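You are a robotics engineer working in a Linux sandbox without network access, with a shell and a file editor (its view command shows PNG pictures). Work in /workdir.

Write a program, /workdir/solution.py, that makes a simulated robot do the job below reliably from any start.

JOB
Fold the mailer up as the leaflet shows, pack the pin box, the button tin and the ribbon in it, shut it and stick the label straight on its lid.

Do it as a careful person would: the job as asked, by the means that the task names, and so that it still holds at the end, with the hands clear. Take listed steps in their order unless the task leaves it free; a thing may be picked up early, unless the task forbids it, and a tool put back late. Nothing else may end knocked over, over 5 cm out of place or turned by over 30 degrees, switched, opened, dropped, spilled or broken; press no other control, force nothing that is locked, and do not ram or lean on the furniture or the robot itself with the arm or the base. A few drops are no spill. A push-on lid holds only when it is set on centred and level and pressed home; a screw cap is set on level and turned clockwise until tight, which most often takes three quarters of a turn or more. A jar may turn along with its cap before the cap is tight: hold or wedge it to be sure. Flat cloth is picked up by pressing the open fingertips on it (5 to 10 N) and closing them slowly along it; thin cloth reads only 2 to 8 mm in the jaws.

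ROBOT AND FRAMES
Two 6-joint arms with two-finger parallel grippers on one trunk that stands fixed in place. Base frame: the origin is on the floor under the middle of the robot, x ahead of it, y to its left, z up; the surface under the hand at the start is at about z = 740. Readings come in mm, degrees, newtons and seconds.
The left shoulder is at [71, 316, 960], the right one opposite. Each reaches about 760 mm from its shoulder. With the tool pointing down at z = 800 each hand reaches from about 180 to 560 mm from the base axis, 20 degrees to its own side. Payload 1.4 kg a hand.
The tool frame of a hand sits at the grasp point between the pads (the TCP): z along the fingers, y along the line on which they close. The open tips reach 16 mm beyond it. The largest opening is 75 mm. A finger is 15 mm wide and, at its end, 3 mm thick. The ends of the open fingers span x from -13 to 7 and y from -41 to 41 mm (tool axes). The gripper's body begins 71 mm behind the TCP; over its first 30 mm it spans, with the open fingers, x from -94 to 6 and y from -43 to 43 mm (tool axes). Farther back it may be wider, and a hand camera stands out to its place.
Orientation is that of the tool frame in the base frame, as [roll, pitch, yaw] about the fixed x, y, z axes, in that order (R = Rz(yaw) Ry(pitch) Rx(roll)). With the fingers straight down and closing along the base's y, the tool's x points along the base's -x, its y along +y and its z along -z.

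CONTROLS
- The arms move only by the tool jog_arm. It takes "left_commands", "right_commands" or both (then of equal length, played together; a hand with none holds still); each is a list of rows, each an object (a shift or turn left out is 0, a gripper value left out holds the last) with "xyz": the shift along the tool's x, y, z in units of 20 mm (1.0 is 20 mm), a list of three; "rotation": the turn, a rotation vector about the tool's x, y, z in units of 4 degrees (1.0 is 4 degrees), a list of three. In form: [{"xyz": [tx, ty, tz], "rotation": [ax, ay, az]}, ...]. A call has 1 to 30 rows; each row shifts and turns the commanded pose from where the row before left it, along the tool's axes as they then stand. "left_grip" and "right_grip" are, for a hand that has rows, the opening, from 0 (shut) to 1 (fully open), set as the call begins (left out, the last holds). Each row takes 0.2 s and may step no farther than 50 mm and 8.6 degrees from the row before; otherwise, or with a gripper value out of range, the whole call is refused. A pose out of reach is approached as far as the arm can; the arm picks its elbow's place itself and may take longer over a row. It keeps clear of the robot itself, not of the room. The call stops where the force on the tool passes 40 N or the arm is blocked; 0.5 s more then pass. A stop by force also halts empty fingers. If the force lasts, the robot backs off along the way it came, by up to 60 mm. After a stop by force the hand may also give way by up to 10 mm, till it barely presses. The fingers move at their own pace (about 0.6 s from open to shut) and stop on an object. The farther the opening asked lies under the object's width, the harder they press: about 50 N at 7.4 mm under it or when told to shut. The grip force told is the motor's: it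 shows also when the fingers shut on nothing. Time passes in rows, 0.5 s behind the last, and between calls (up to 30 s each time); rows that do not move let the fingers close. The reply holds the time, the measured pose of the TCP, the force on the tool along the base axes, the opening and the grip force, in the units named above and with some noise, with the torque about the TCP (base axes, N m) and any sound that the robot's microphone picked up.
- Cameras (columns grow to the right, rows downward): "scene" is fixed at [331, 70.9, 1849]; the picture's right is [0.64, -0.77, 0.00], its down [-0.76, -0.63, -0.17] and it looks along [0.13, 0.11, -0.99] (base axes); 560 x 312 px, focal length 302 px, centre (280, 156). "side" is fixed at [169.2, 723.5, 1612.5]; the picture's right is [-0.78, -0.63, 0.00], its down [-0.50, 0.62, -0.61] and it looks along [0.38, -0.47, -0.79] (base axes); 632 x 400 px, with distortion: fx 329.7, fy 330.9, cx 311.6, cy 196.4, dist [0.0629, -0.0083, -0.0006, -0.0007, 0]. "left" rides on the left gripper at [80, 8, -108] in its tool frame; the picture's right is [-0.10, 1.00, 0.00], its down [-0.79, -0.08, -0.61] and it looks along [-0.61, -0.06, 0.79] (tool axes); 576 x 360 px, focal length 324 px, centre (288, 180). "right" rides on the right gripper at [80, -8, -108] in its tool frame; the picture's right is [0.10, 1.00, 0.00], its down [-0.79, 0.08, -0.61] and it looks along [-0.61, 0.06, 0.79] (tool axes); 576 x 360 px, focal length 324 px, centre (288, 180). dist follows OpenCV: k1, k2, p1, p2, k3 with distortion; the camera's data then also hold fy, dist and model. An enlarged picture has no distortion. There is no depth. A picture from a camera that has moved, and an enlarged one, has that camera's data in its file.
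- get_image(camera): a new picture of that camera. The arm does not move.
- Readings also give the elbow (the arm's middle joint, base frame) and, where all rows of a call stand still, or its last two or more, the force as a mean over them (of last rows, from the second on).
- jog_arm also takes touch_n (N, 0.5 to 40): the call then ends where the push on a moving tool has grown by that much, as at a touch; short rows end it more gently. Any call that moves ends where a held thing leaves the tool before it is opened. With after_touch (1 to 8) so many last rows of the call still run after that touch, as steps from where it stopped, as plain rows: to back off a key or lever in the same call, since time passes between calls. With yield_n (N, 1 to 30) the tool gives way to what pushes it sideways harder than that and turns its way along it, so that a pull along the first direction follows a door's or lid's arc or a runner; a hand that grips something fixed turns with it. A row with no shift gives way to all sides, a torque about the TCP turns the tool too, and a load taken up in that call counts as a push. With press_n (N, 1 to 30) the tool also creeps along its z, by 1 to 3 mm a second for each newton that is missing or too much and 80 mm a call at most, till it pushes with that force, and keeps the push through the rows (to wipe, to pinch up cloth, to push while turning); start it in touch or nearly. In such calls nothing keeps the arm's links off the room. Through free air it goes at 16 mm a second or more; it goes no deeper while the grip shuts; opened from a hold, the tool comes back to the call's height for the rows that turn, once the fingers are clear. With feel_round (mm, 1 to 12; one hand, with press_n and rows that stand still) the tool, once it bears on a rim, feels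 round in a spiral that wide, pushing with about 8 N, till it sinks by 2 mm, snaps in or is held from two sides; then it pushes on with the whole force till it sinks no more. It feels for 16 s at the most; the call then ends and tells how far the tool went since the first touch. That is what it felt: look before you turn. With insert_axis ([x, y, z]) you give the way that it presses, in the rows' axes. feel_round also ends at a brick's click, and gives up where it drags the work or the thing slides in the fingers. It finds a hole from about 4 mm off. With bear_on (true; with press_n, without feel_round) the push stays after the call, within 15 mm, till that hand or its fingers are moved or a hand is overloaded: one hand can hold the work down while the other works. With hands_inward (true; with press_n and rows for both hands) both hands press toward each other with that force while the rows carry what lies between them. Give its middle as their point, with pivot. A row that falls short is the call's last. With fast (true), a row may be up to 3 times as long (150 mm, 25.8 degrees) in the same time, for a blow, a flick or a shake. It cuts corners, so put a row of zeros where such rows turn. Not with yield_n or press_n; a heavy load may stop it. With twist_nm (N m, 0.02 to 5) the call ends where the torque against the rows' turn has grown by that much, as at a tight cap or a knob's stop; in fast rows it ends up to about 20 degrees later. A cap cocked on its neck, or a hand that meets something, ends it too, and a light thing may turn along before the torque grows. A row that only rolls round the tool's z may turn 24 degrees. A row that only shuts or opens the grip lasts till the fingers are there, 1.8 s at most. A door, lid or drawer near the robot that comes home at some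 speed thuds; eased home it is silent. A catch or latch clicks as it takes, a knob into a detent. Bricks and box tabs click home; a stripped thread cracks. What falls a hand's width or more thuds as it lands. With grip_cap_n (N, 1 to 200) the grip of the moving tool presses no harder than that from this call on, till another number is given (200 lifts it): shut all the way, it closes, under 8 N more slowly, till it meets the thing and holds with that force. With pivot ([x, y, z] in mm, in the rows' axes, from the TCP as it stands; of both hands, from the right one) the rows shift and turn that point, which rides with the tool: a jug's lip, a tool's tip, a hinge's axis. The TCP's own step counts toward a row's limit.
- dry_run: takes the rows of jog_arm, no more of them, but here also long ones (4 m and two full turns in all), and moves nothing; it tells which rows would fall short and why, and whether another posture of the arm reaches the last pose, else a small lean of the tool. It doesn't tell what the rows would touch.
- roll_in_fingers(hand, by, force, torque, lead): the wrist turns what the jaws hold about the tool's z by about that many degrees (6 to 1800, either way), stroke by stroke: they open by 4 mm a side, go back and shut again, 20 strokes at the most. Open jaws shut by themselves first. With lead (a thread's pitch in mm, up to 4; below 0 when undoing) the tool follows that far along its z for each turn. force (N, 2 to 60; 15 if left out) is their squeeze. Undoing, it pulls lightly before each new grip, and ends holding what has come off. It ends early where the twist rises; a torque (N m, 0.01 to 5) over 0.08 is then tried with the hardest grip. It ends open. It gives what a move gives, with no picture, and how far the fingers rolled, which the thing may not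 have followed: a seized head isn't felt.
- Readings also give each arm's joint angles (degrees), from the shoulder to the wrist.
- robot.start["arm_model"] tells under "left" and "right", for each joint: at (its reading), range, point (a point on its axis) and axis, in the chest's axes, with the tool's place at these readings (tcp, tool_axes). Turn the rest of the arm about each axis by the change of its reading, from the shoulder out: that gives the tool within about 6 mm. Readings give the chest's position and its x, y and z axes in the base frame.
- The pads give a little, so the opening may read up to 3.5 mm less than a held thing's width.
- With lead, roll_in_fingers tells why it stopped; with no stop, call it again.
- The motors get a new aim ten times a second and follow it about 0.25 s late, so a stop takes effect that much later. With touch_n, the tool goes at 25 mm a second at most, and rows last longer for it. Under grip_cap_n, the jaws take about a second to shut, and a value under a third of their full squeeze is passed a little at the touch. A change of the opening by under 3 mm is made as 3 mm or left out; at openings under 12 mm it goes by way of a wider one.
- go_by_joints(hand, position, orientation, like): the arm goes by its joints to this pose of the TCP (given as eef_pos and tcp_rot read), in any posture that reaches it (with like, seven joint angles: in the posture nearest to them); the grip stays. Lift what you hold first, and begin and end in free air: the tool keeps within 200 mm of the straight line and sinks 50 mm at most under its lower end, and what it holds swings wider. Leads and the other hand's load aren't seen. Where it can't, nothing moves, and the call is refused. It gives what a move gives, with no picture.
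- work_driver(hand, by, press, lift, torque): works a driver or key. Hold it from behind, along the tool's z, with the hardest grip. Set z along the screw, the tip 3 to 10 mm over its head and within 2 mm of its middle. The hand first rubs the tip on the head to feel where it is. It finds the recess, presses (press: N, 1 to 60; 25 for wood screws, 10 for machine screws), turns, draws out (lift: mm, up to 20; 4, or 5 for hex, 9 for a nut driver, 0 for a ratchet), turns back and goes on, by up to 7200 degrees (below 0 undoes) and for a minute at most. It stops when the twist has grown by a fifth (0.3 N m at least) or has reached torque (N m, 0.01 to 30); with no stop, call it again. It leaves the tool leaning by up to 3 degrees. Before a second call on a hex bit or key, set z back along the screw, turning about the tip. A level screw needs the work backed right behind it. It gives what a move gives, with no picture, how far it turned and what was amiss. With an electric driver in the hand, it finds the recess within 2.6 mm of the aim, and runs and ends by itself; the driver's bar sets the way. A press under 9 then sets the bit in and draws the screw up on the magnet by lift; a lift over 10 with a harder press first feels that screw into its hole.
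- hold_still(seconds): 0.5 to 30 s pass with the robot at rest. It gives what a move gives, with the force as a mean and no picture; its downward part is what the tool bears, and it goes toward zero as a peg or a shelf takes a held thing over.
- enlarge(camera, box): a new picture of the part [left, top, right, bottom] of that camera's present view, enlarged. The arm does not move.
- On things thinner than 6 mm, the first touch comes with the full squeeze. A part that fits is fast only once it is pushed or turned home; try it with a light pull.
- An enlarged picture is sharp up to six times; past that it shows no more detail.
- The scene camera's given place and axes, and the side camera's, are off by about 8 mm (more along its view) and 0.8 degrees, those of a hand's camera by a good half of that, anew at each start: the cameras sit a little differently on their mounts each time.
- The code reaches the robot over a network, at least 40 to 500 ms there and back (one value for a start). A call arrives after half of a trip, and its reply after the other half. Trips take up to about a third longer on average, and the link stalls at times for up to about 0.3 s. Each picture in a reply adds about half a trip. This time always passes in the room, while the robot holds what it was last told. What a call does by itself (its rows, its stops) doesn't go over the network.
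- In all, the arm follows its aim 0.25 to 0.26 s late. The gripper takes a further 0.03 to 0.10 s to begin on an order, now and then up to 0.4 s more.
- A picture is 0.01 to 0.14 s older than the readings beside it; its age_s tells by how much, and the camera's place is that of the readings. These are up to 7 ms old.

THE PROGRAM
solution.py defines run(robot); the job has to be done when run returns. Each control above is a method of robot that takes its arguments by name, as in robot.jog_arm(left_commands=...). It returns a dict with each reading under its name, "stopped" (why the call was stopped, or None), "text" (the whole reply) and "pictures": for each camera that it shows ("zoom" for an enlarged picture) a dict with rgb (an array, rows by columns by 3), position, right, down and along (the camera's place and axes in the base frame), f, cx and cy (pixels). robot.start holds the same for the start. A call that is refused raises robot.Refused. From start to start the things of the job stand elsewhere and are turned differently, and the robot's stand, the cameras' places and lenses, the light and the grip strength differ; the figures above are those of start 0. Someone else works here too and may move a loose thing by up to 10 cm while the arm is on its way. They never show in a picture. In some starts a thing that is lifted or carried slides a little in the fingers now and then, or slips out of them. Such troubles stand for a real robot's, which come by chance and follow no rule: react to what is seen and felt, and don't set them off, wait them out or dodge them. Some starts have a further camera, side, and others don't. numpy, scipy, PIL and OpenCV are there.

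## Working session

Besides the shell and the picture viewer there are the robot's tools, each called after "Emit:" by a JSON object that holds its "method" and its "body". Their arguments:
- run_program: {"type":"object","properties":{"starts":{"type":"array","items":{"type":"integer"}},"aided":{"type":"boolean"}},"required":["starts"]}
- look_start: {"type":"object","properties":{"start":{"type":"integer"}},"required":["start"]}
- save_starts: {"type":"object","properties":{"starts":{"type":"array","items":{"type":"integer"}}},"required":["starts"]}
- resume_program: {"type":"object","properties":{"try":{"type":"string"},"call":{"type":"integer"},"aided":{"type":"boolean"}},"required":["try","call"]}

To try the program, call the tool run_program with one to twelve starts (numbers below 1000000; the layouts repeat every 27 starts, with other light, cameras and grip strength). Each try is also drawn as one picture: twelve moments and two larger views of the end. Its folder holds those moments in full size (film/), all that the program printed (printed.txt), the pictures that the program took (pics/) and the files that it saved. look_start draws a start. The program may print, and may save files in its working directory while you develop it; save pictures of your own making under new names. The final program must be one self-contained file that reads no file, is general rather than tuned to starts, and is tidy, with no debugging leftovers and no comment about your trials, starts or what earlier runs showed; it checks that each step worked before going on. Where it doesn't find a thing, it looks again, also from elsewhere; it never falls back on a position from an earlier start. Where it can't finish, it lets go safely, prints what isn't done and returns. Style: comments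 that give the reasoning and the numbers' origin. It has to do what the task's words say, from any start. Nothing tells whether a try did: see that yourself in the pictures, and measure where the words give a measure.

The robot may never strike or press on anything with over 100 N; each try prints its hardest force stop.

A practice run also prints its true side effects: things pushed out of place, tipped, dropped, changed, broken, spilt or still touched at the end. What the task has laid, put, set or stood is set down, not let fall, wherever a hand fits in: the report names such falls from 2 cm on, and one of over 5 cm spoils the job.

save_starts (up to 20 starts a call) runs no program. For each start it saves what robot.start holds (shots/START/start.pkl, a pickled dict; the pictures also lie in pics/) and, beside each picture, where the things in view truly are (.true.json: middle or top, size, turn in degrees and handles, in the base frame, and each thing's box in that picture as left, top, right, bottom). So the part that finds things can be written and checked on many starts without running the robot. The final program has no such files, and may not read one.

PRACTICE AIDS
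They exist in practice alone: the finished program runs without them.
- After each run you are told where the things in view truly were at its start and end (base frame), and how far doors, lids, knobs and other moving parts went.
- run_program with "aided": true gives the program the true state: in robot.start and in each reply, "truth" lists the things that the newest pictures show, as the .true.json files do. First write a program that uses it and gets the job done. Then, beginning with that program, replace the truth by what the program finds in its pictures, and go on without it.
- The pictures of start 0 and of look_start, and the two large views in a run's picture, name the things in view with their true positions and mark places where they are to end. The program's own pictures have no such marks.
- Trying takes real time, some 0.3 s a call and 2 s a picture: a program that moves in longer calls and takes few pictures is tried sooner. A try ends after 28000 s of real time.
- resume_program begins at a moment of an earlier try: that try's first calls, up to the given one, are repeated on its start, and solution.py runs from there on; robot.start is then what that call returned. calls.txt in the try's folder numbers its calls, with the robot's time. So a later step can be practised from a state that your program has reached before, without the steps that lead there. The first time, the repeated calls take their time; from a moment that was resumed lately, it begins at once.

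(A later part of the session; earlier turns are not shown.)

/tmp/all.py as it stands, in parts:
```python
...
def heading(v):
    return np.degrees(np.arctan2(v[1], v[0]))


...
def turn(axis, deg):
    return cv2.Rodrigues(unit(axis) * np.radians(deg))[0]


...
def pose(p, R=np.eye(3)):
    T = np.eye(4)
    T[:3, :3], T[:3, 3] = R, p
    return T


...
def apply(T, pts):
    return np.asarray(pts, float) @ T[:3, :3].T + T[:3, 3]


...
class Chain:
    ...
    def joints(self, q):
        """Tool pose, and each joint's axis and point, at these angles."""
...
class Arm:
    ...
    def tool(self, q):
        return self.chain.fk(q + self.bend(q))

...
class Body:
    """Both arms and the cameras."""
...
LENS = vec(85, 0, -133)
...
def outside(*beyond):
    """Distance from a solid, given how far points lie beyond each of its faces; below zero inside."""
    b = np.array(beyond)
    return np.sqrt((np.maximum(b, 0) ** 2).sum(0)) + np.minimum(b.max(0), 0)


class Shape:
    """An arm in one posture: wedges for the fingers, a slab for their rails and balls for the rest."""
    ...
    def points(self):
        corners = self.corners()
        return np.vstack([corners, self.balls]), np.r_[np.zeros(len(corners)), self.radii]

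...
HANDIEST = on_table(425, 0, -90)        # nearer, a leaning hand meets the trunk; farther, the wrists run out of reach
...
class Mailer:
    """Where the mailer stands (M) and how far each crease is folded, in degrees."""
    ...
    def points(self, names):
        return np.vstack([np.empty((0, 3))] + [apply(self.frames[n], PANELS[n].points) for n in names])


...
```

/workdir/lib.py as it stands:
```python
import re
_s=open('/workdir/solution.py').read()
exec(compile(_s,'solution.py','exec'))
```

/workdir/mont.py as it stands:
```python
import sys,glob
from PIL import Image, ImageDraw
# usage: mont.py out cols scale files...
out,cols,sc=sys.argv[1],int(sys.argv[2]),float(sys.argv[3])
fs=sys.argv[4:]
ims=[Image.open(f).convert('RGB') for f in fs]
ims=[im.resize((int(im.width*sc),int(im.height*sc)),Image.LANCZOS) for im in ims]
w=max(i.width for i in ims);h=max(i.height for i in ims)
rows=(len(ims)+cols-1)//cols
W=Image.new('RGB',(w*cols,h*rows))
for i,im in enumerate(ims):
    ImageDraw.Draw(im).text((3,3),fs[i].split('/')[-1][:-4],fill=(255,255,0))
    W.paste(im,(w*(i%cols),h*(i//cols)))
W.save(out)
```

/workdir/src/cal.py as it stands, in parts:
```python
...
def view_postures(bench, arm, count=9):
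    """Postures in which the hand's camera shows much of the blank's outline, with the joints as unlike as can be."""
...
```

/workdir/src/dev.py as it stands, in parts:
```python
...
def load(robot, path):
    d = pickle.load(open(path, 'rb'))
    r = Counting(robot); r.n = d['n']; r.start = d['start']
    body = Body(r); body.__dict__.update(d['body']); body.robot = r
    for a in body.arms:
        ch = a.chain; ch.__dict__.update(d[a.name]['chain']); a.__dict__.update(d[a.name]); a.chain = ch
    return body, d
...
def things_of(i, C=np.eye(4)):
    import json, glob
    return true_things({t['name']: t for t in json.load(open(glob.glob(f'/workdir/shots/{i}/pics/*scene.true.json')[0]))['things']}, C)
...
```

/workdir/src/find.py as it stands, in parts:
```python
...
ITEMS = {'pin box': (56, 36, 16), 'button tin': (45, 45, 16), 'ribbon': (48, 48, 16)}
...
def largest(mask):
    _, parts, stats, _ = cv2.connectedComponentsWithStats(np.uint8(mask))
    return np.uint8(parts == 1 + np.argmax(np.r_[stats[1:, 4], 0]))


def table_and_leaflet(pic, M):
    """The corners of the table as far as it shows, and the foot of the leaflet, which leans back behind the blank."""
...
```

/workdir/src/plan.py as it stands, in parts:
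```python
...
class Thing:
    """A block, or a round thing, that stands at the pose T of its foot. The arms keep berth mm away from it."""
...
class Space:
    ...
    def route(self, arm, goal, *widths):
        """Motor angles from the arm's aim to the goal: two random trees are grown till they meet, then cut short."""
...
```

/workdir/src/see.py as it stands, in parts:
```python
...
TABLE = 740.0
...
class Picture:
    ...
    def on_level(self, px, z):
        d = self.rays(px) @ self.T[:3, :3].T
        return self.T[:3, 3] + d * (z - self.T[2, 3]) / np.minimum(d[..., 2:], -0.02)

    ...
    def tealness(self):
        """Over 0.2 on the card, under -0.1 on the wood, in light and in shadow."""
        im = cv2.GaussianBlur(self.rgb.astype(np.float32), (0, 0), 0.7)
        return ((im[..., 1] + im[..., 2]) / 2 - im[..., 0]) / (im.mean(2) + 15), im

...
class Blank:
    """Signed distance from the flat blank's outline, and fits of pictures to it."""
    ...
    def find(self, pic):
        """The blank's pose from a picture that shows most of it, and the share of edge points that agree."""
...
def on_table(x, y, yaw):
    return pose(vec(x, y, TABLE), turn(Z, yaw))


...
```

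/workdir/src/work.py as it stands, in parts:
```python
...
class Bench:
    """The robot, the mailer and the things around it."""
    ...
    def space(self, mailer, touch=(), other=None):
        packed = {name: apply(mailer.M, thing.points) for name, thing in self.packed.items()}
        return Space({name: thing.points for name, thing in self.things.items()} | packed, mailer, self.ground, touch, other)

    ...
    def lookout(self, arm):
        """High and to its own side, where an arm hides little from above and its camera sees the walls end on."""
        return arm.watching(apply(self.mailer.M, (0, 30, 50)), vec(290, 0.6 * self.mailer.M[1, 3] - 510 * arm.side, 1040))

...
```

```bash
cd /workdir && python3 -c "
import pickle, numpy as np
np.set_printoptions(suppress=True, precision=0, linewidth=200)
L=pickle.load(open('lay.pkl','rb'))
for i in range(27):
    M,t,f=L[i]; t=t[:,0]; s=pickle.load(open(f'shots/{i}/start.pkl','rb'))
    n=t[t[:,0]<500]
    print(i, M[:2,3], 'table y',n[:,1].min().round(),n[:,1].max().round(),'x0',t[:,0].min().round(),'L',np.array(s['left_eef_pos']),'R',np.array(s['right_eef_pos']), np.array(s['right_joint angles']))
"; python3 mont.py m1.png 3 0.75 shots/7/pics/*scene.png shots/7/pics/*side.png shots/0/pics/*side.png shots/2/pics/*side.png shots/20/pics/*side.png shots/8/pics/*side.png shots/12/pics/*side.png 2>&1 | tail -1; ls shots/7/pics shots/20/pics
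```

```text
0 [471. 129.] table y -465.0 732.0 x0 252.0 L [228. 609. 958.] R [273. -22. 956.] [48. 24.  0. 81. 75. 90. 47.]
1 [318. -38.] table y -244.0 574.0 x0 191.0 L [239. 490. 980.] R [ 320. -101.  957.] [34. 20.  0. 86. 73. 90. 33.]
2 [342.  -5.] table y -594.0 577.0 x0 178.0 L [210. 512. 978.] R [272. -30. 956.] [47. 22.  0. 83. 74. 90. 46.]
3 [325. 150.] table y -426.0 286.0 x0 166.0 L [ 251.  334. 1018.] R [272.  12. 957.] [50. 29.  0. 73. 78. 90. 50.]
4 [299.  51.] table y -366.0 433.0 x0 179.0 L [ 278.  326. 1022.] R [272.  -9. 958.] [48. 26.  0. 78. 76. 90. 48.]
5 [362.  95.] table y -422.0 653.0 x0 237.0 L [ 190.  527. 1000.] R [273. -27. 986.] [47. 23.  0. 76. 81. 90. 47.]
6 [434. -84.] table y -563.0 528.0 x0 294.0 L [256. 474. 956.] R [ 306. -135.  957.] [29. 13.  0. 95. 71. 90. 29.]
7 [436. 233.] table y -371.0 831.0 x0 139.0 L [285. 307. 955.] R [274.  12. 957.] [51. 30.  0. 72. 78. 90. 50.]
8 [356.  19.] table y -565.0 617.0 x0 186.0 L [ 307.  248. 1013.] R [269. -47. 957.] [45. 19.  0. 88. 73. 90. 45.]
9 [290. 108.] table y -495.0 727.0 x0 107.0 L [187. 625. 955.] R [272.  17. 958.] [51. 30.  0. 71. 78. 90. 51.]
10 [348. -54.] table y -555.0 506.0 x0 199.0 L [318. 532. 957.] R [318. -96. 957.] [34. 20.  0. 86. 74. 90. 34.]
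11 [420.  94.] table y -395.0 788.0 x0 128.0 L [170. 534. 980.] R [ 314. -359.  955.] [-11.   7.   0. 102.  70.  91. -11.]
12 [ 306. -122.] table y -404.0 409.0 x0 150.0 L [287. 429. 955.] R [ 346. -261.  957.] [ 6. 13.  0. 95. 71. 90.  6.]
13 [365. -22.] table y -266.0 533.0 x0 179.0 L [242. 492. 956.] R [ 312. -116.  990.] [32. 17.  0. 83. 80. 90. 32.]
14 [390.  88.] table y -496.0 694.0 x0 182.0 L [220. 609. 957.] R [271. -14. 957.] [48. 25.  0. 79. 76. 90. 48.]
15 [471.  67.] table y -507.0 653.0 x0 202.0 L [327. 280. 956.] R [268. -46. 957.] [45. 19.  0. 88. 73. 90. 45.]
16 [300. 124.] table y -481.0 674.0 x0 132.0 L [197. 624. 958.] R [272.  33. 957.] [53. 34.  0. 66. 80. 90. 52.]
17 [478. -97.] table y -527.0 549.0 x0 281.0 L [309. 541. 957.] R [ 275. -448.  955.] [-30.   6.   0. 104.  70.  90. -29.]
18 [432. -18.] table y -519.0 603.0 x0 244.0 L [265. 582. 957.] R [321. -86. 957.] [35. 22.  0. 83. 75. 90. 35.]
19 [359.  32.] table y -478.0 659.0 x0 187.0 L [213. 511. 956.] R [266. -54. 957.] [44. 17.  0. 90. 73. 90. 44.]
20 [258. 156.] table y -63.0 697.0 x0 168.0 L [158. 537. 997.] R [270.  20. 958.] [51. 31.  0. 70. 79. 90. 51.]
21 [339.  -6.] table y -575.0 562.0 x0 191.0 L [286. 565. 958.] R [266. -52. 957.] [44. 18.  0. 90. 73. 90. 44.]
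22 [450. -38.] table y -468.0 570.0 x0 282.0 L [347. 186. 957.] R [ 312. -113.  957.] [32. 17.  0. 90. 72. 90. 32.]
23 [416.  38.] table y -424.0 676.0 x0 205.0 L [ 325.  306. 1008.] R [ 305. -383.  952.] [-16.   7.   0. 104.  70.  91. -16.]
24 [293.  13.] table y -523.0 686.0 x0 191.0 L [364. 294. 957.] R [270. -29. 957.] [47. 22.  0. 84. 74. 90. 46.]
25 [311. -24.] table y -594.0 586.0 x0 134.0 L [305. 548. 958.] R [ 314. -112.  987.] [32. 18.  0. 82. 80. 90. 32.]
26 [ 271. -105.] table y -608.0 449.0 x0 145.0 L [279. 444. 992.] R [ 324. -223.  977.] [14. 10.  0. 94. 76. 90. 14.]
shots/20/pics:
000_left.json
000_left.png
000_left.true.json
000_right.json
000_right.png
000_right.true.json
000_scene.json
000_scene.png
000_scene.true.json
000_side.json
000_side.png
000_side.true.json

shots/7/pics:
000_left.json
000_left.png
000_left.true.json
000_right.json
000_right.png
000_right.true.json
000_scene.json
000_scene.png
000_scene.true.json
000_side.json
000_side.png
000_side.true.json
```

View /workdir/m1.png

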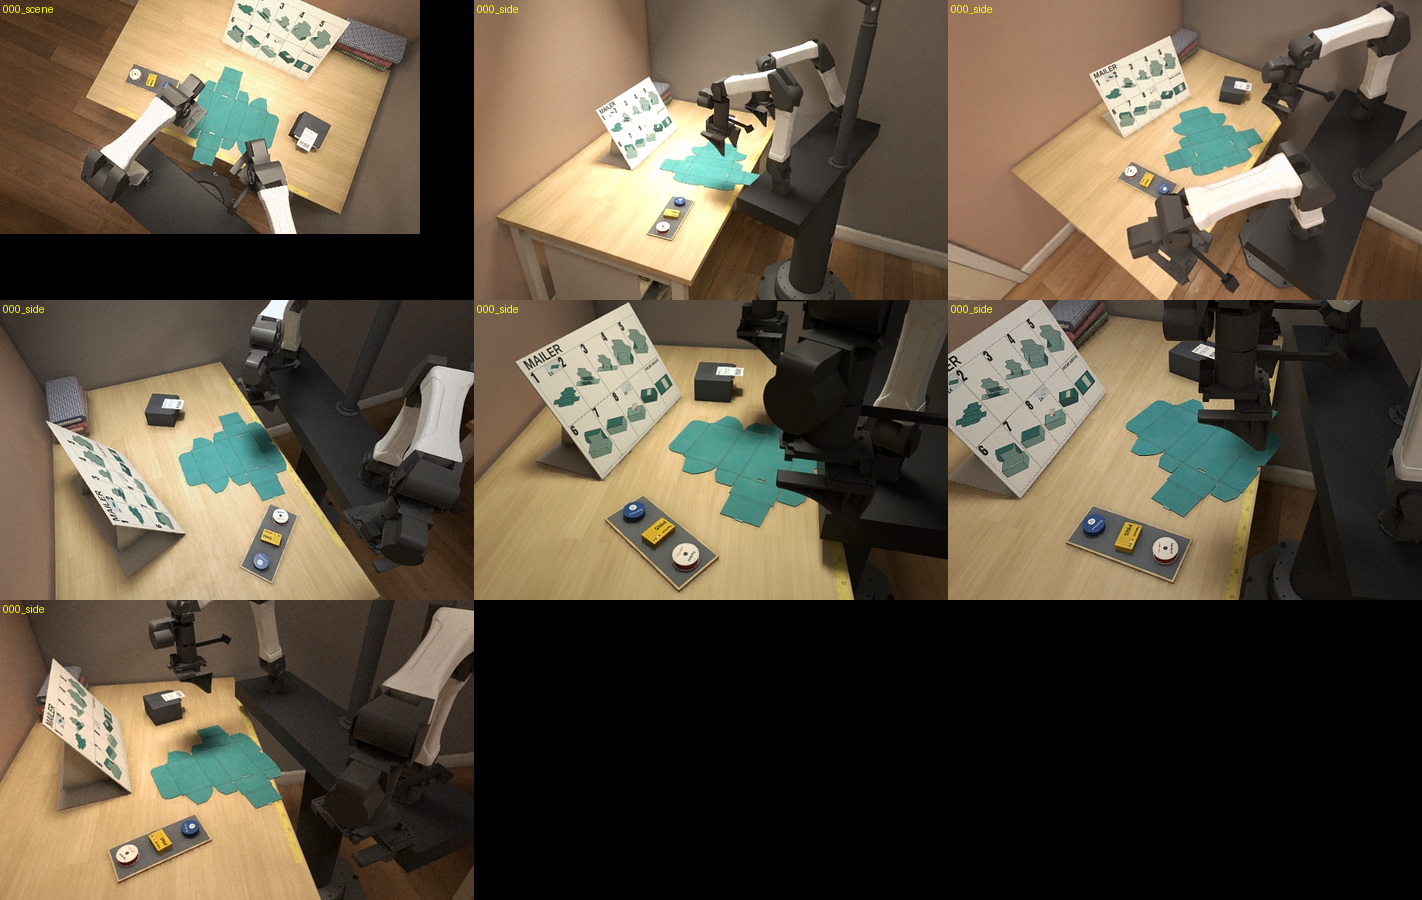

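```bash
cd /workdir && cat > t6.py <<'E'
from lib import *
class R: pass
r=R(); r.start=pickle.load(open('shots/7/start.pkl','rb'))
b=Bench(Body(r))
for M in (HANDIEST,on_table(425,200,-90),on_table(425,-200,-90),on_table(300,0,-90)):
  b.mailer=Mailer(M)
  for arm in b.body.arms:
    q=b.lookout(arm); s=Shape(arm,q,75); p,rad=s.points(); cam=arm.tool(q)@arm.mount
    print(arm.name,q,'cam',cam[:3,3],'tip',s.T[:3,3],'z',s.T[:3,2].round(2)*10,'ymax',(np.abs(p[:,1])+rad).max().round(),'xmin',(p[:,0]-rad).min().round(), arm.chain.joints(q)[2][2:5].round().tolist())
E
python3 t6.py; grep -v "^$" runs/078_start7/printed.txt | head; sed -n 1,6p runs/078_start7/calls.txt | cut -c1-300; grep -v "^$" runs/078_start20/printed.txt | head; sed -n 12,16p runs/078_start20/calls.txt | cut -c1-300
```

```text
left [ -31.9   -3.1  104.7   82.    46.9 -112. ] cam [ 290.9  493.2 1035.3] tip [329.4 356.9 995.4] z [ 3.2 -6.1 -7.3] ymax 520.0 xmin 24.0 [[65.0, 303.0, 1224.0], [279.0, 436.0, 1233.0], [308.0, 455.0, 1157.0]]
right [ -31.9   -3.   104.7   82.    46.8 -112. ] cam [ 290.9 -493.3 1035.3] tip [ 329.2 -356.7  995.2] z [ 3.2  6.1 -7.3] ymax 520.0 xmin 24.0 [[65.0, -303.0, 1224.0], [279.0, -437.0, 1233.0], [308.0, -455.0, 1156.0]]
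left [ -40.9    8.9   95.    82.    52.8 -112. ] cam [ 286.2  567.2 1025.4] tip [339.9 440.4 973.6] z [ 3.3 -5.1 -7.9] ymax 594.0 xmin 33.0 [[106.0, 340.0, 1221.0], [296.0, 505.0, 1221.0], [320.0, 526.0, 1143.0]]
right [-11.5   2.1  97.9  82.   44.1 -72.1] cam [ 290.  -389.9 1040. ] tip [ 334.  -252.8 1008. ] z [ 1.1  7.1 -7. ] ymax 417.0 xmin 38.0 [[89.0, -306.0, 1224.0], [336.0, -356.0, 1241.0], [372.0, -364.0, 1165.0]]
left [-11.6   2.   97.9  82.   44.2 -72.2] cam [ 290.   389.9 1040. ] tip [ 334.1  253.1 1008.1] z [ 1.1 -7.1 -7. ] ymax 417.0 xmin 38.0 [[89.0, 306.0, 1224.0], [335.0, 356.0, 1241.0], [372.0, 364.0, 1166.0]]
right [ -40.9    8.9   95.1   82.    52.7 -112. ] cam [ 286.2 -567.3 1025.4] tip [ 339.7 -440.2  973.3] z [ 3.3  5.1 -7.9] ymax 593.0 xmin 33.0 [[106.0, -340.0, 1221.0], [296.0, -505.0, 1220.0], [320.0, -526.0, 1142.0]]
left [ -21.8   -8.8  113.7   82.    49.9 -112. ] cam [ 284.5  441.8 1019. ] tip [294.7 301.9 974.2] z [ 1.5 -6.3 -7.6] ymax 469.0 xmin -0.0 [[41.0, 292.0, 1221.0], [275.0, 386.0, 1216.0], [303.0, 397.0, 1138.0]]
right [ -21.8   -8.8  113.7   82.    49.9 -112. ] cam [ 284.5 -441.9 1019. ] tip [ 294.5 -301.8  974. ] z [ 1.5  6.3 -7.6] ymax 469.0 xmin 0.0 [[41.0, -293.0, 1221.0], [275.0, -386.0, 1216.0], [303.0, -398.0, 1138.0]]
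   (2) the right forearm leant on something, up to 17 N
   (2) stopped in row 29 (right hand): the arm was blocked; the commanded pose is now the measured one
Stopped: an arm was stopped on its way.
Not done: 
   (5) the right forearm leant on something, up to 20 N
   (5) stopped in row 5 (right hand): the arm was blocked (forearm on something outside); the commanded pose is now the measured one
1 5.1 s jog_arm
2 11.3 s jog_arm
3 12.1 s go_by_joints
4 12.8 s go_by_joints
5 14.3 s jog_arm
6 15.1 s go_by_joints
blank 0.8557377049180328
   (14) left hand out of reach, approached as far as the arm can: row 11 (row 11: the arm would meet the robot's body; short by 3.0 mm and 3.0 degrees)
Stopped: an arm was stopped on its way.
Not done: 
12 28.2 s hold_still
13 28.3 s get_image
14 31.1 s jog_arm
15 31.9 s go_by_joints
16 32.7 s go_by_joints
```

```bash
cd /workdir && cat > t6.py <<'E'
from lib import *
L=pickle.load(open('lay.pkl','rb'))
for i in range(27):
    M,t,f=L[i]; th=things_of(i)
    ys=[y for y in range(-900,900,10) if cv2.pointPolygonTest(t,(450,y),False)>0]
    print(i, M[:2,3].round(), 'span',min(ys),max(ys),'feeder',th['feeder'].T[:2,3].round(),round(heading(th['feeder'].T[:,1])),'items',[th[n].T[:2,3].round().tolist() for n in ITEMS], round(heading(f[:,0])+90))
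E
python3 t6.py; cat /tmp/dry_all.txt
```

```text
0 [471. 129.] span -450 730 feeder [ 581. -217.] 23 items [[587.0, 434.0], [510.0, 422.0], [664.0, 447.0]] -10
1 [318. -38.] span -130 570 feeder [ 482. -279.] 20 items [[526.0, 271.0], [533.0, 193.0], [519.0, 349.0]] -2
2 [342.  -5.] span -580 570 feeder [ 605. -282.] -23 items [[394.0, 351.0], [448.0, 407.0], [339.0, 294.0]] 24
3 [325. 150.] span -410 690 feeder [ 511. -154.] 46 items [[336.0, 497.0], [352.0, 421.0], [320.0, 574.0]] 2
4 [299.  51.] span -400 520 feeder [ 446. -276.] -16 items [[469.0, 397.0], [459.0, 474.0], [479.0, 320.0]] 0
5 [362.  95.] span -420 660 feeder [ 558. -164.] -6 items [[592.0, 403.0], [649.0, 350.0], [535.0, 456.0]] -9
6 [434. -84.] span -570 520 feeder [ 533. -357.] -26 items [[555.0, 250.0], [561.0, 172.0], [549.0, 328.0]] 4
7 [436. 233.] span -360 820 feeder [ 599. -111.] 8 items [[369.0, 557.0], [392.0, 482.0], [345.0, 631.0]] 13
8 [356.  19.] span -560 610 feeder [ 441. -342.] -27 items [[529.0, 301.0], [604.0, 280.0], [454.0, 323.0]] -13
9 [290. 108.] span -470 730 feeder [ 488. -216.] 1 items [[339.0, 439.0], [263.0, 421.0], [415.0, 458.0]] 19
10 [348. -54.] span -590 490 feeder [ 462. -384.] -24 items [[601.0, 220.0], [524.0, 233.0], [678.0, 207.0]] -4
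11 [420.  94.] span -380 790 feeder [632. -46.] 35 items [[541.0, 493.0], [499.0, 427.0], [583.0, 558.0]] 11
12 [ 306. -122.] span -350 370 feeder [ 424. -497.] 6 items [[607.0, 114.0], [529.0, 106.0], [684.0, 121.0]] -4
13 [365. -22.] span -330 560 feeder [ 565. -338.] 15 items [[522.0, 275.0], [528.0, 353.0], [517.0, 197.0]] 4
14 [390.  88.] span -460 680 feeder [ 656. -231.] 25 items [[473.0, 448.0], [419.0, 504.0], [527.0, 391.0]] 9
15 [471.  67.] span -490 630 feeder [ 698. -262.] 15 items [[381.0, 319.0], [449.0, 281.0], [313.0, 357.0]] 10
16 [300. 124.] span -470 670 feeder [ 479. -205.] -1 items [[498.0, 427.0], [574.0, 443.0], [422.0, 410.0]] 27
17 [478. -97.] span -540 540 feeder [ 604. -354.] -30 items [[571.0, 300.0], [629.0, 248.0], [513.0, 352.0]] -9
18 [432. -18.] span -530 590 feeder [ 510. -278.] -4 items [[456.0, 371.0], [409.0, 308.0], [503.0, 433.0]] 2
19 [359.  32.] span -460 650 feeder [ 573. -243.] -24 items [[530.0, 335.0], [478.0, 277.0], [582.0, 393.0]] 8
20 [258. 156.] span -10 680 feeder [ 446. -147.] 5 items [[458.0, 446.0], [523.0, 403.0], [394.0, 489.0]] -11
21 [339.  -6.] span -570 550 feeder [ 498. -364.] -38 items [[589.0, 304.0], [609.0, 379.0], [569.0, 229.0]] -2
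22 [450. -38.] span -530 560 feeder [ 493. -372.] -22 items [[692.0, 272.0], [632.0, 323.0], [751.0, 222.0]] -11
23 [416.  38.] span -420 670 feeder [ 586. -237.] -18 items [[428.0, 415.0], [503.0, 434.0], [352.0, 397.0]] 2
24 [293.  13.] span -510 690 feeder [ 469. -189.] -5 items [[344.0, 350.0], [267.0, 356.0], [422.0, 344.0]] 2
25 [311. -24.] span -600 580 feeder [ 357. -325.] 22 items [[561.0, 228.0], [548.0, 151.0], [575.0, 305.0]] -32
26 [ 271. -105.] span -500 410 feeder [ 408. -416.] -14 items [[510.0, 151.0], [537.0, 224.0], [483.0, 78.0]] -24
1: 68s calls 488 sim 1158s moves 6 tries 26 troubles 4 staged 1 Stopped: could not shut the lid (the right arm cannot reach its work).
0: 89s calls 435 sim 1070s moves 1 tries 26 troubles 0 staged 1 
2: 67s calls 455 sim 1122s moves 4 tries 25 troubles 0 staged 0 
3: 103s calls 514 sim 1249s moves 9 tries 26 troubles 0 staged 0 
4: 72s calls 484 sim 1177s moves 8 tries 24 troubles 0 staged 0 
```

```bash
cd /workdir && cat ed.py && cat > t6.py <<'E'
from lib import *
import glob,json
from PIL import Image
class R: pass
r=R(); r.start=pickle.load(open('shots/20/start.pkl','rb'))
b=Bench(Body(r))
print(sorted(glob.glob('runs/078_start20/pics/*.png')))
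f=sorted(glob.glob('runs/078_start20/pics/*scene.png'))[-1]
pic=Picture(r.start['pictures']['scene']); pic.rgb=np.array(Image.open(f).convert('RGB'))
arm=b.body.left
for a in b.body.arms: a.aim_q=b.lookout(a)
M,sh=Blank().find(pic); print(sh); b.table,foot=table_and_leaflet(pic,M); b.things['leaflet']=Thing(foot@pose(10*Y,turn(X,-25)),(520,10,330),16); b.mailer=Mailer(M)
for k,q in enumerate(view_postures(b,arm)[:4]):
    o=b.body.right
    rows=b.space(b.mailer,other=Shape(o,o.aim_q,75)).route(arm,q,75,75); arm.aim_q=q
    print(k,len(rows))
    if k==3:
      for j,qq in enumerate(rows):
        s=Shape(arm,qq,75); p,rad=s.points(); d=outside(p[:,0]-170,p[:,2]-865)-rad; i=d.argmin()
        print(j+1,qq,round(d[i]),i,p[i],'tip',s.T[:3,3],'lens',apply(s.T,LENS))
E
python3 t6.py
```

```text
def sub(f,*pairs):
    f='/workdir/src/'+f+'.py' if '.' not in f else f
    s=open(f).read()
    for a,b in zip(pairs[::2],pairs[1::2]):
        assert s.count(a)==1,(f,a,s.count(a))
        s=s.replace(a,b)
    open(f,'w').write(s)
['runs/078_start20/pics/000_left.png', 'runs/078_start20/pics/000_right.png', 'runs/078_start20/pics/000_scene.png', 'runs/078_start20/pics/000_side.png', 'runs/078_start20/pics/005_scene.png', 'runs/078_start20/pics/009_left.png', 'runs/078_start20/pics/013_left.png', 'runs/078_start20/pics/016_left.png']
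0.8557377049180328
0 20
1 16
2 16
3 15
1 [ 26.7 -27.8 148.8  41.6 101.7 -24. ] 26 16 [193.8 246.8 876. ] tip [236.7 272.  867.5] lens [138.2 329.4 976.6]
2 [ 24.5 -29.6 147.5  42.6  99.1 -24.4] 34 16 [197.9 243.7 885.1] tip [240.4 269.3 875.9] lens [139.2 330.4 980.4]
3 [ 20.5 -30.  147.2  43.9  96.  -24.4] 33 16 [195.2 246.5 887. ] tip [236.1 273.8 875.4] lens [134.9 334.2 980.4]
4 [ 16.6 -30.4 146.9  45.3  92.9 -24.4] 32 15 [202.1 250.6 867. ] tip [231.7 277.6 875.4] lens [130.2 337.4 980.5]
5 [ 12.6 -30.7 146.5  46.6  89.8 -24.5] 29 15 [199.1 251.7 869.6] tip [227.4 280.6 875.9] lens [125.4 340.  980.7]
6 [  8.7 -31.1 146.2  48.   86.7 -24.5] 28 15 [196.5 252.4 872.7] tip [223.4 283.  877. ] lens [120.3 342.  981. ]
7 [  4.7 -31.5 145.9  49.4  83.6 -24.5] 27 15 [194.4 252.6 876.3] tip [219.6 284.7 878.6] lens [115.2 343.4 981.4]
8 [  0.8 -31.8 145.5  50.7  80.5 -24.5] 28 15 [192.8 252.4 880.5] tip [216.2 286.  880.8] lens [110.1 344.2 982.1]
9 [ -3.2 -32.2 145.2  52.1  77.4 -24.6] 30 15 [191.7 252.  885.3] tip [213.3 286.7 883.5] lens [105.  344.3 982.8]
10 [ -7.1 -32.5 144.9  53.5  74.2 -24.6] 33 15 [191.3 251.3 890.5] tip [210.9 287.1 886.8] lens [100.1 343.8 983.8]
11 [-11.1 -32.9 144.6  54.8  71.1 -24.6] 38 15 [191.5 250.6 896.3] tip [209.  287.2 890.6] lens [ 95.3 342.7 984.9]
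12 [-15.  -33.3 144.2  56.2  68.  -24.6] 44 15 [192.3 250.  902.7] tip [207.8 287.1 894.9] lens [ 90.9 341.1 986.2]
13 [-19.  -33.6 143.9  57.5  64.9 -24.7] 45 10 [209.3 325.4 885.9] tip [207.1 286.9 899.8] lens [ 86.8 338.9 987.7]
14 [-22.2 -33.6 143.1  60.9  64.1 -23.6] 37 10 [197.6 326.4 889. ] tip [198.7 288.4 904.2] lens [ 78.6 335.  995.5]
15 [-25.5 -33.6 142.3  64.2  63.3 -22.6] 32 10 [186.2 326.2 892.7] tip [190.6 288.9 909.2] lens [  71.3  330.3 1003.8]
```

```bash
cd /workdir && cat > t6.py <<'E'
from lib import *
np.set_printoptions(precision=2)
L=pickle.load(open('lay.pkl','rb'))
for i in range(27):
    s=pickle.load(open(f'shots/{i}/start.pkl','rb')); pic=Picture(s['pictures']['scene']); th=things_of(i)
    r,g,b=pic.logs; k=np.ones((3,3),np.uint8); card=largest(pic.tealness()[0]>0.2)
    beside=(cv2.dilate(card,k,iterations=8)>cv2.dilate(card,k,iterations=2))&(r-b>0.3)
    c=lambda m: np.array([np.median((r-g)[m]),np.median((b-g)[m]),np.median(g[m])])
    flat=pic.on_level(np.dstack(np.meshgrid(*map(np.arange,pic.size)))+.5,TABLE+24)
    near=lambda n:np.linalg.norm(flat[...,:2]-th[n].T[:2,3],axis=2)<45
    def top(n,m): 
        v=m[near(n)]; return np.percentile(v,90) if len(v) else 0
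    print(i,'wood',c(beside),'teal',c(card>0),'tin b-g %.2f'%top('button tin',b-g),'pin %.2f'%top('pin box',(r+g)/2-b))
E
python3 t6.py; python3 mont.py m1.png 3 1 runs/078_start2/pics/*scene.png runs/078_start2/pics/0[6-9]*zoom.png | tail -1; ls runs/078_start2/pics | tail -32 | tr '\n' ' '
```

```text
0 wood [ 0.16 -0.27  5.37] teal [-0.54 -0.07  5.13] tin b-g 0.20 pin 0.90
1 wood [ 0.16 -0.27  5.25] teal [-0.53 -0.03  4.95] tin b-g 0.33 pin 1.21
2 wood [ 0.13 -0.25  5.39] teal [-0.53 -0.07  5.14] tin b-g 0.26 pin 0.82
3 wood [ 0.15 -0.29  5.29] teal [-0.56 -0.05  5.02] tin b-g 0.05 pin 0.19
4 wood [ 0.1  -0.23  5.3 ] teal [-0.58 -0.02  4.9 ] tin b-g 0.00 pin 0.09
5 wood [ 0.15 -0.2   5.35] teal [-0.56 -0.01  5.06] tin b-g 0.37 pin 1.04
6 wood [ 0.16 -0.23  5.32] teal [-0.53 -0.04  5.05] tin b-g 0.23 pin 0.98
7 wood [ 0.15 -0.26  5.38] teal [-0.51 -0.07  5.25] tin b-g 0.07 pin 0.89
8 wood [ 0.14 -0.25  5.34] teal [-0.57 -0.04  5.07] tin b-g 0.18 pin 0.90
9 wood [ 0.11 -0.31  5.13] teal [-0.56 -0.06  5.23] tin b-g 0.23 pin 0.75
10 wood [ 0.19 -0.24  5.32] teal [-0.49 -0.04  4.97] tin b-g 0.27 pin 1.14
11 wood [ 0.14 -0.29  5.35] teal [-0.57 -0.08  5.11] tin b-g 0.22 pin 1.06
12 wood [ 0.21 -0.29  5.24] teal [-0.48 -0.09  5.04] tin b-g 0.24 pin 1.04
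13 wood [ 0.16 -0.3   5.18] teal [-0.53 -0.07  4.89] tin b-g 0.29 pin 1.11
14 wood [ 0.12 -0.23  5.44] teal [-0.56 -0.05  5.2 ] tin b-g 0.31 pin 1.07
15 wood [ 0.13 -0.25  5.45] teal [-0.51 -0.08  5.26] tin b-g 0.28 pin 0.60
16 wood [ 0.1  -0.23  5.24] teal [-0.61  0.    4.95] tin b-g 0.32 pin 1.15
17 wood [ 0.11 -0.3   5.19] teal [-0.6  -0.06  4.91] tin b-g 0.34 pin 1.13
18 wood [ 0.14 -0.29  5.28] teal [-0.56 -0.08  5.02] tin b-g 0.21 pin 1.14
19 wood [ 0.12 -0.24  5.35] teal [-0.59 -0.01  5.09] tin b-g 0.34 pin 1.07
20 wood [ 0.18 -0.31  5.35] teal [-0.51 -0.11  5.1 ] tin b-g 0.29 pin 1.27
21 wood [ 0.11 -0.25  5.33] teal [-0.6  -0.04  5.06] tin b-g 0.27 pin 0.84
22 wood [ 0.17 -0.29  5.31] teal [-0.54 -0.08  5.04] tin b-g 0.30 pin 1.29
23 wood [ 0.19 -0.3   5.31] teal [-0.52 -0.08  5.06] tin b-g 0.20 pin 0.89
24 wood [ 0.13 -0.22  5.32] teal [-0.54 -0.02  5.04] tin b-g 0.31 pin 1.12
25 wood [ 0.11 -0.26  5.31] teal [-0.57  0.01  5.2 ] tin b-g 0.15 pin 0.41
26 wood [ 0.16 -0.25  5.34] teal [-0.53 -0.07  5.06] tin b-g 0.31 pin 1.04
097_zoom.json 097_zoom.png 098_left.json 098_left.png 099_zoom.json 099_zoom.png 100_scene.json 100_scene.png 101_zoom.json 101_zoom.png 102_zoom.json 102_zoom.png 103_zoom.json 103_zoom.png 106_scene.json 106_scene.png 107_zoom.json 107_zoom.png 108_zoom.json 108_zoom.png 109_zoom.json 109_zoom.png 110_left.json 110_left.png 111_zoom.json 111_zoom.png 112_scene.json 112_scene.png 113_zoom.json 113_zoom.png 114_scene.json 114_scene.png 
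```

```bash
cd /workdir && grep -v "^$" runs/078_start2/printed.txt | head -30; cd runs/078_start2/pics; ls *.png | tr '\n' ' '; cd /workdir; python3 mont.py m1.png 3 0.8 runs/078_start2/pics/100_scene.png runs/078_start2/pics/10[1-3]_zoom.png runs/078_start2/pics/08[0-9]_scene.png runs/078_start2/pics/106_scene.png runs/078_start2/pics/107_zoom.png| tail -1
```

```text
blank 1.0
blank 1.0
calibrated True [344.1  -9.2] -85.9 1.27 [[-0.0, 0.3, -1.1, -0.0, -0.7, -0.2, -4.0, -0.3, 2.0, -0.2, -0.2, 0.2], [0.7, -0.6, -0.2, -0.4, 3.3, -0.8, -3.7, 1.5, -8.0, 0.5, 0.0, 0.2]]
scene 0.69 [-1.8 -0.7  1.1] corr [ 1.9 -4.3  0. ] -0.17
blank 1.0
  (67) label scene 0.89 at [ 577. -275.  815.] by [-0.5  0.   0.7] err [-0.2 -0.2] 0.2
  (70) pin box scene 0.23 at [ 191. -211.  740.] by [-9.3 14.9 80.6] err [-206.5 -558.1] -53.4
  (71) pin box scene 0.29 at [ 202. -125.  740.] by [-1.7  0.3 -0.8] err [-194.9 -471.6] 38.8
  (72) pin box scene 0.15 at [ 201. -157.  740.] by [-5.   8.7 -2.7] err [-196.  -503.3] 37.1
  (76) pin box scene 0.30 at [ 202. -113.  740.] by [  1.2  12.9 -10. ] err [-194.7 -460.1] 37.4
  (77) pin box scene 0.18 at [ 201. -201.  740.] by [ -7.5 -13.2  -6.1] err [-195.6 -547.6] 37.1
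  (78) pin box scene 0.25 at [ 190. -215.  740.] by [-12.5  10.  -91.9] err [-207.2 -561.8] -52.7
  (80) pin box left 0.75 at [400. 354. 740.] by [ 0.5 -0.5  1. ] err [2.8 7.5] 0.7
  (82) button tin scene 0.13 at [455. 403. 740.] by [5.  3.9 0. ] err [3.8 0.2] 0.0
  (83) button tin scene 0.00 at [ 116. -804.  740.] by [-29.3 -29.3   0. ] err [ -334.8 -1206. ] 0.0
  (84) button tin scene 0.00 at [ 116. -762.  740.] by [-29.3 -29.3   0. ] err [ -334.8 -1164. ] 0.0
  (88) button tin scene 0.12 at [455. 403. 740.] by [5.  4.2 0. ] err [3.5 0.5] 0.0
  (89) button tin scene 0.00 at [ 116. -804.  740.] by [-29.3 -29.3   0. ] err [ -334.8 -1206. ] 0.0
  (90) button tin scene 0.00 at [ 116. -762.  740.] by [-29.3 -29.3   0. ] err [ -334.8 -1164. ] 0.0
  (92) button tin left 0.65 at [455. 412. 740.] by [-1.3  0.   0. ] err [3.7 9.1] 0.0
  (94) ribbon scene 0.85 at [345. 290. 740.] by [0.5 0.  0. ] err [2.9 0.1] 0.0
  (95) board scene 0.36 at [398. 346. 740.] by [ 1.8 -4.3 -1.6] err [ 1.3 -0.3] 0.4
SAVED k00 call 96
Done: the mailer is folded, packed, shut and labelled.
000_left.png 000_right.png 000_scene.png 000_side.png 005_scene.png 009_left.png 013_left.png 017_left.png 021_left.png 024_left.png 028_left.png 032_left.png 035_left.png 039_left.png 046_right.png 050_right.png 054_right.png 058_right.png 062_right.png 066_right.png 069_right.png 073_right.png 077_right.png 081_scene.png 082_zoom.png 083_scene.png 084_scene.png 085_zoom.png 086_scene.png 087_scene.png 088_zoom.png 089_zoom.png 090_zoom.png 094_scene.png 095_zoom.png 096_zoom.png 097_zoom.png 098_left.png 099_zoom.png 100_scene.png 101_zoom.png 102_zoom.png 103_zoom.png 106_scene.png 107_zoom.png 108_zoom.png 109_zoom.png 110_left.png 111_zoom.png 112_scene.png 113_zoom.png 114_scene.png 
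```

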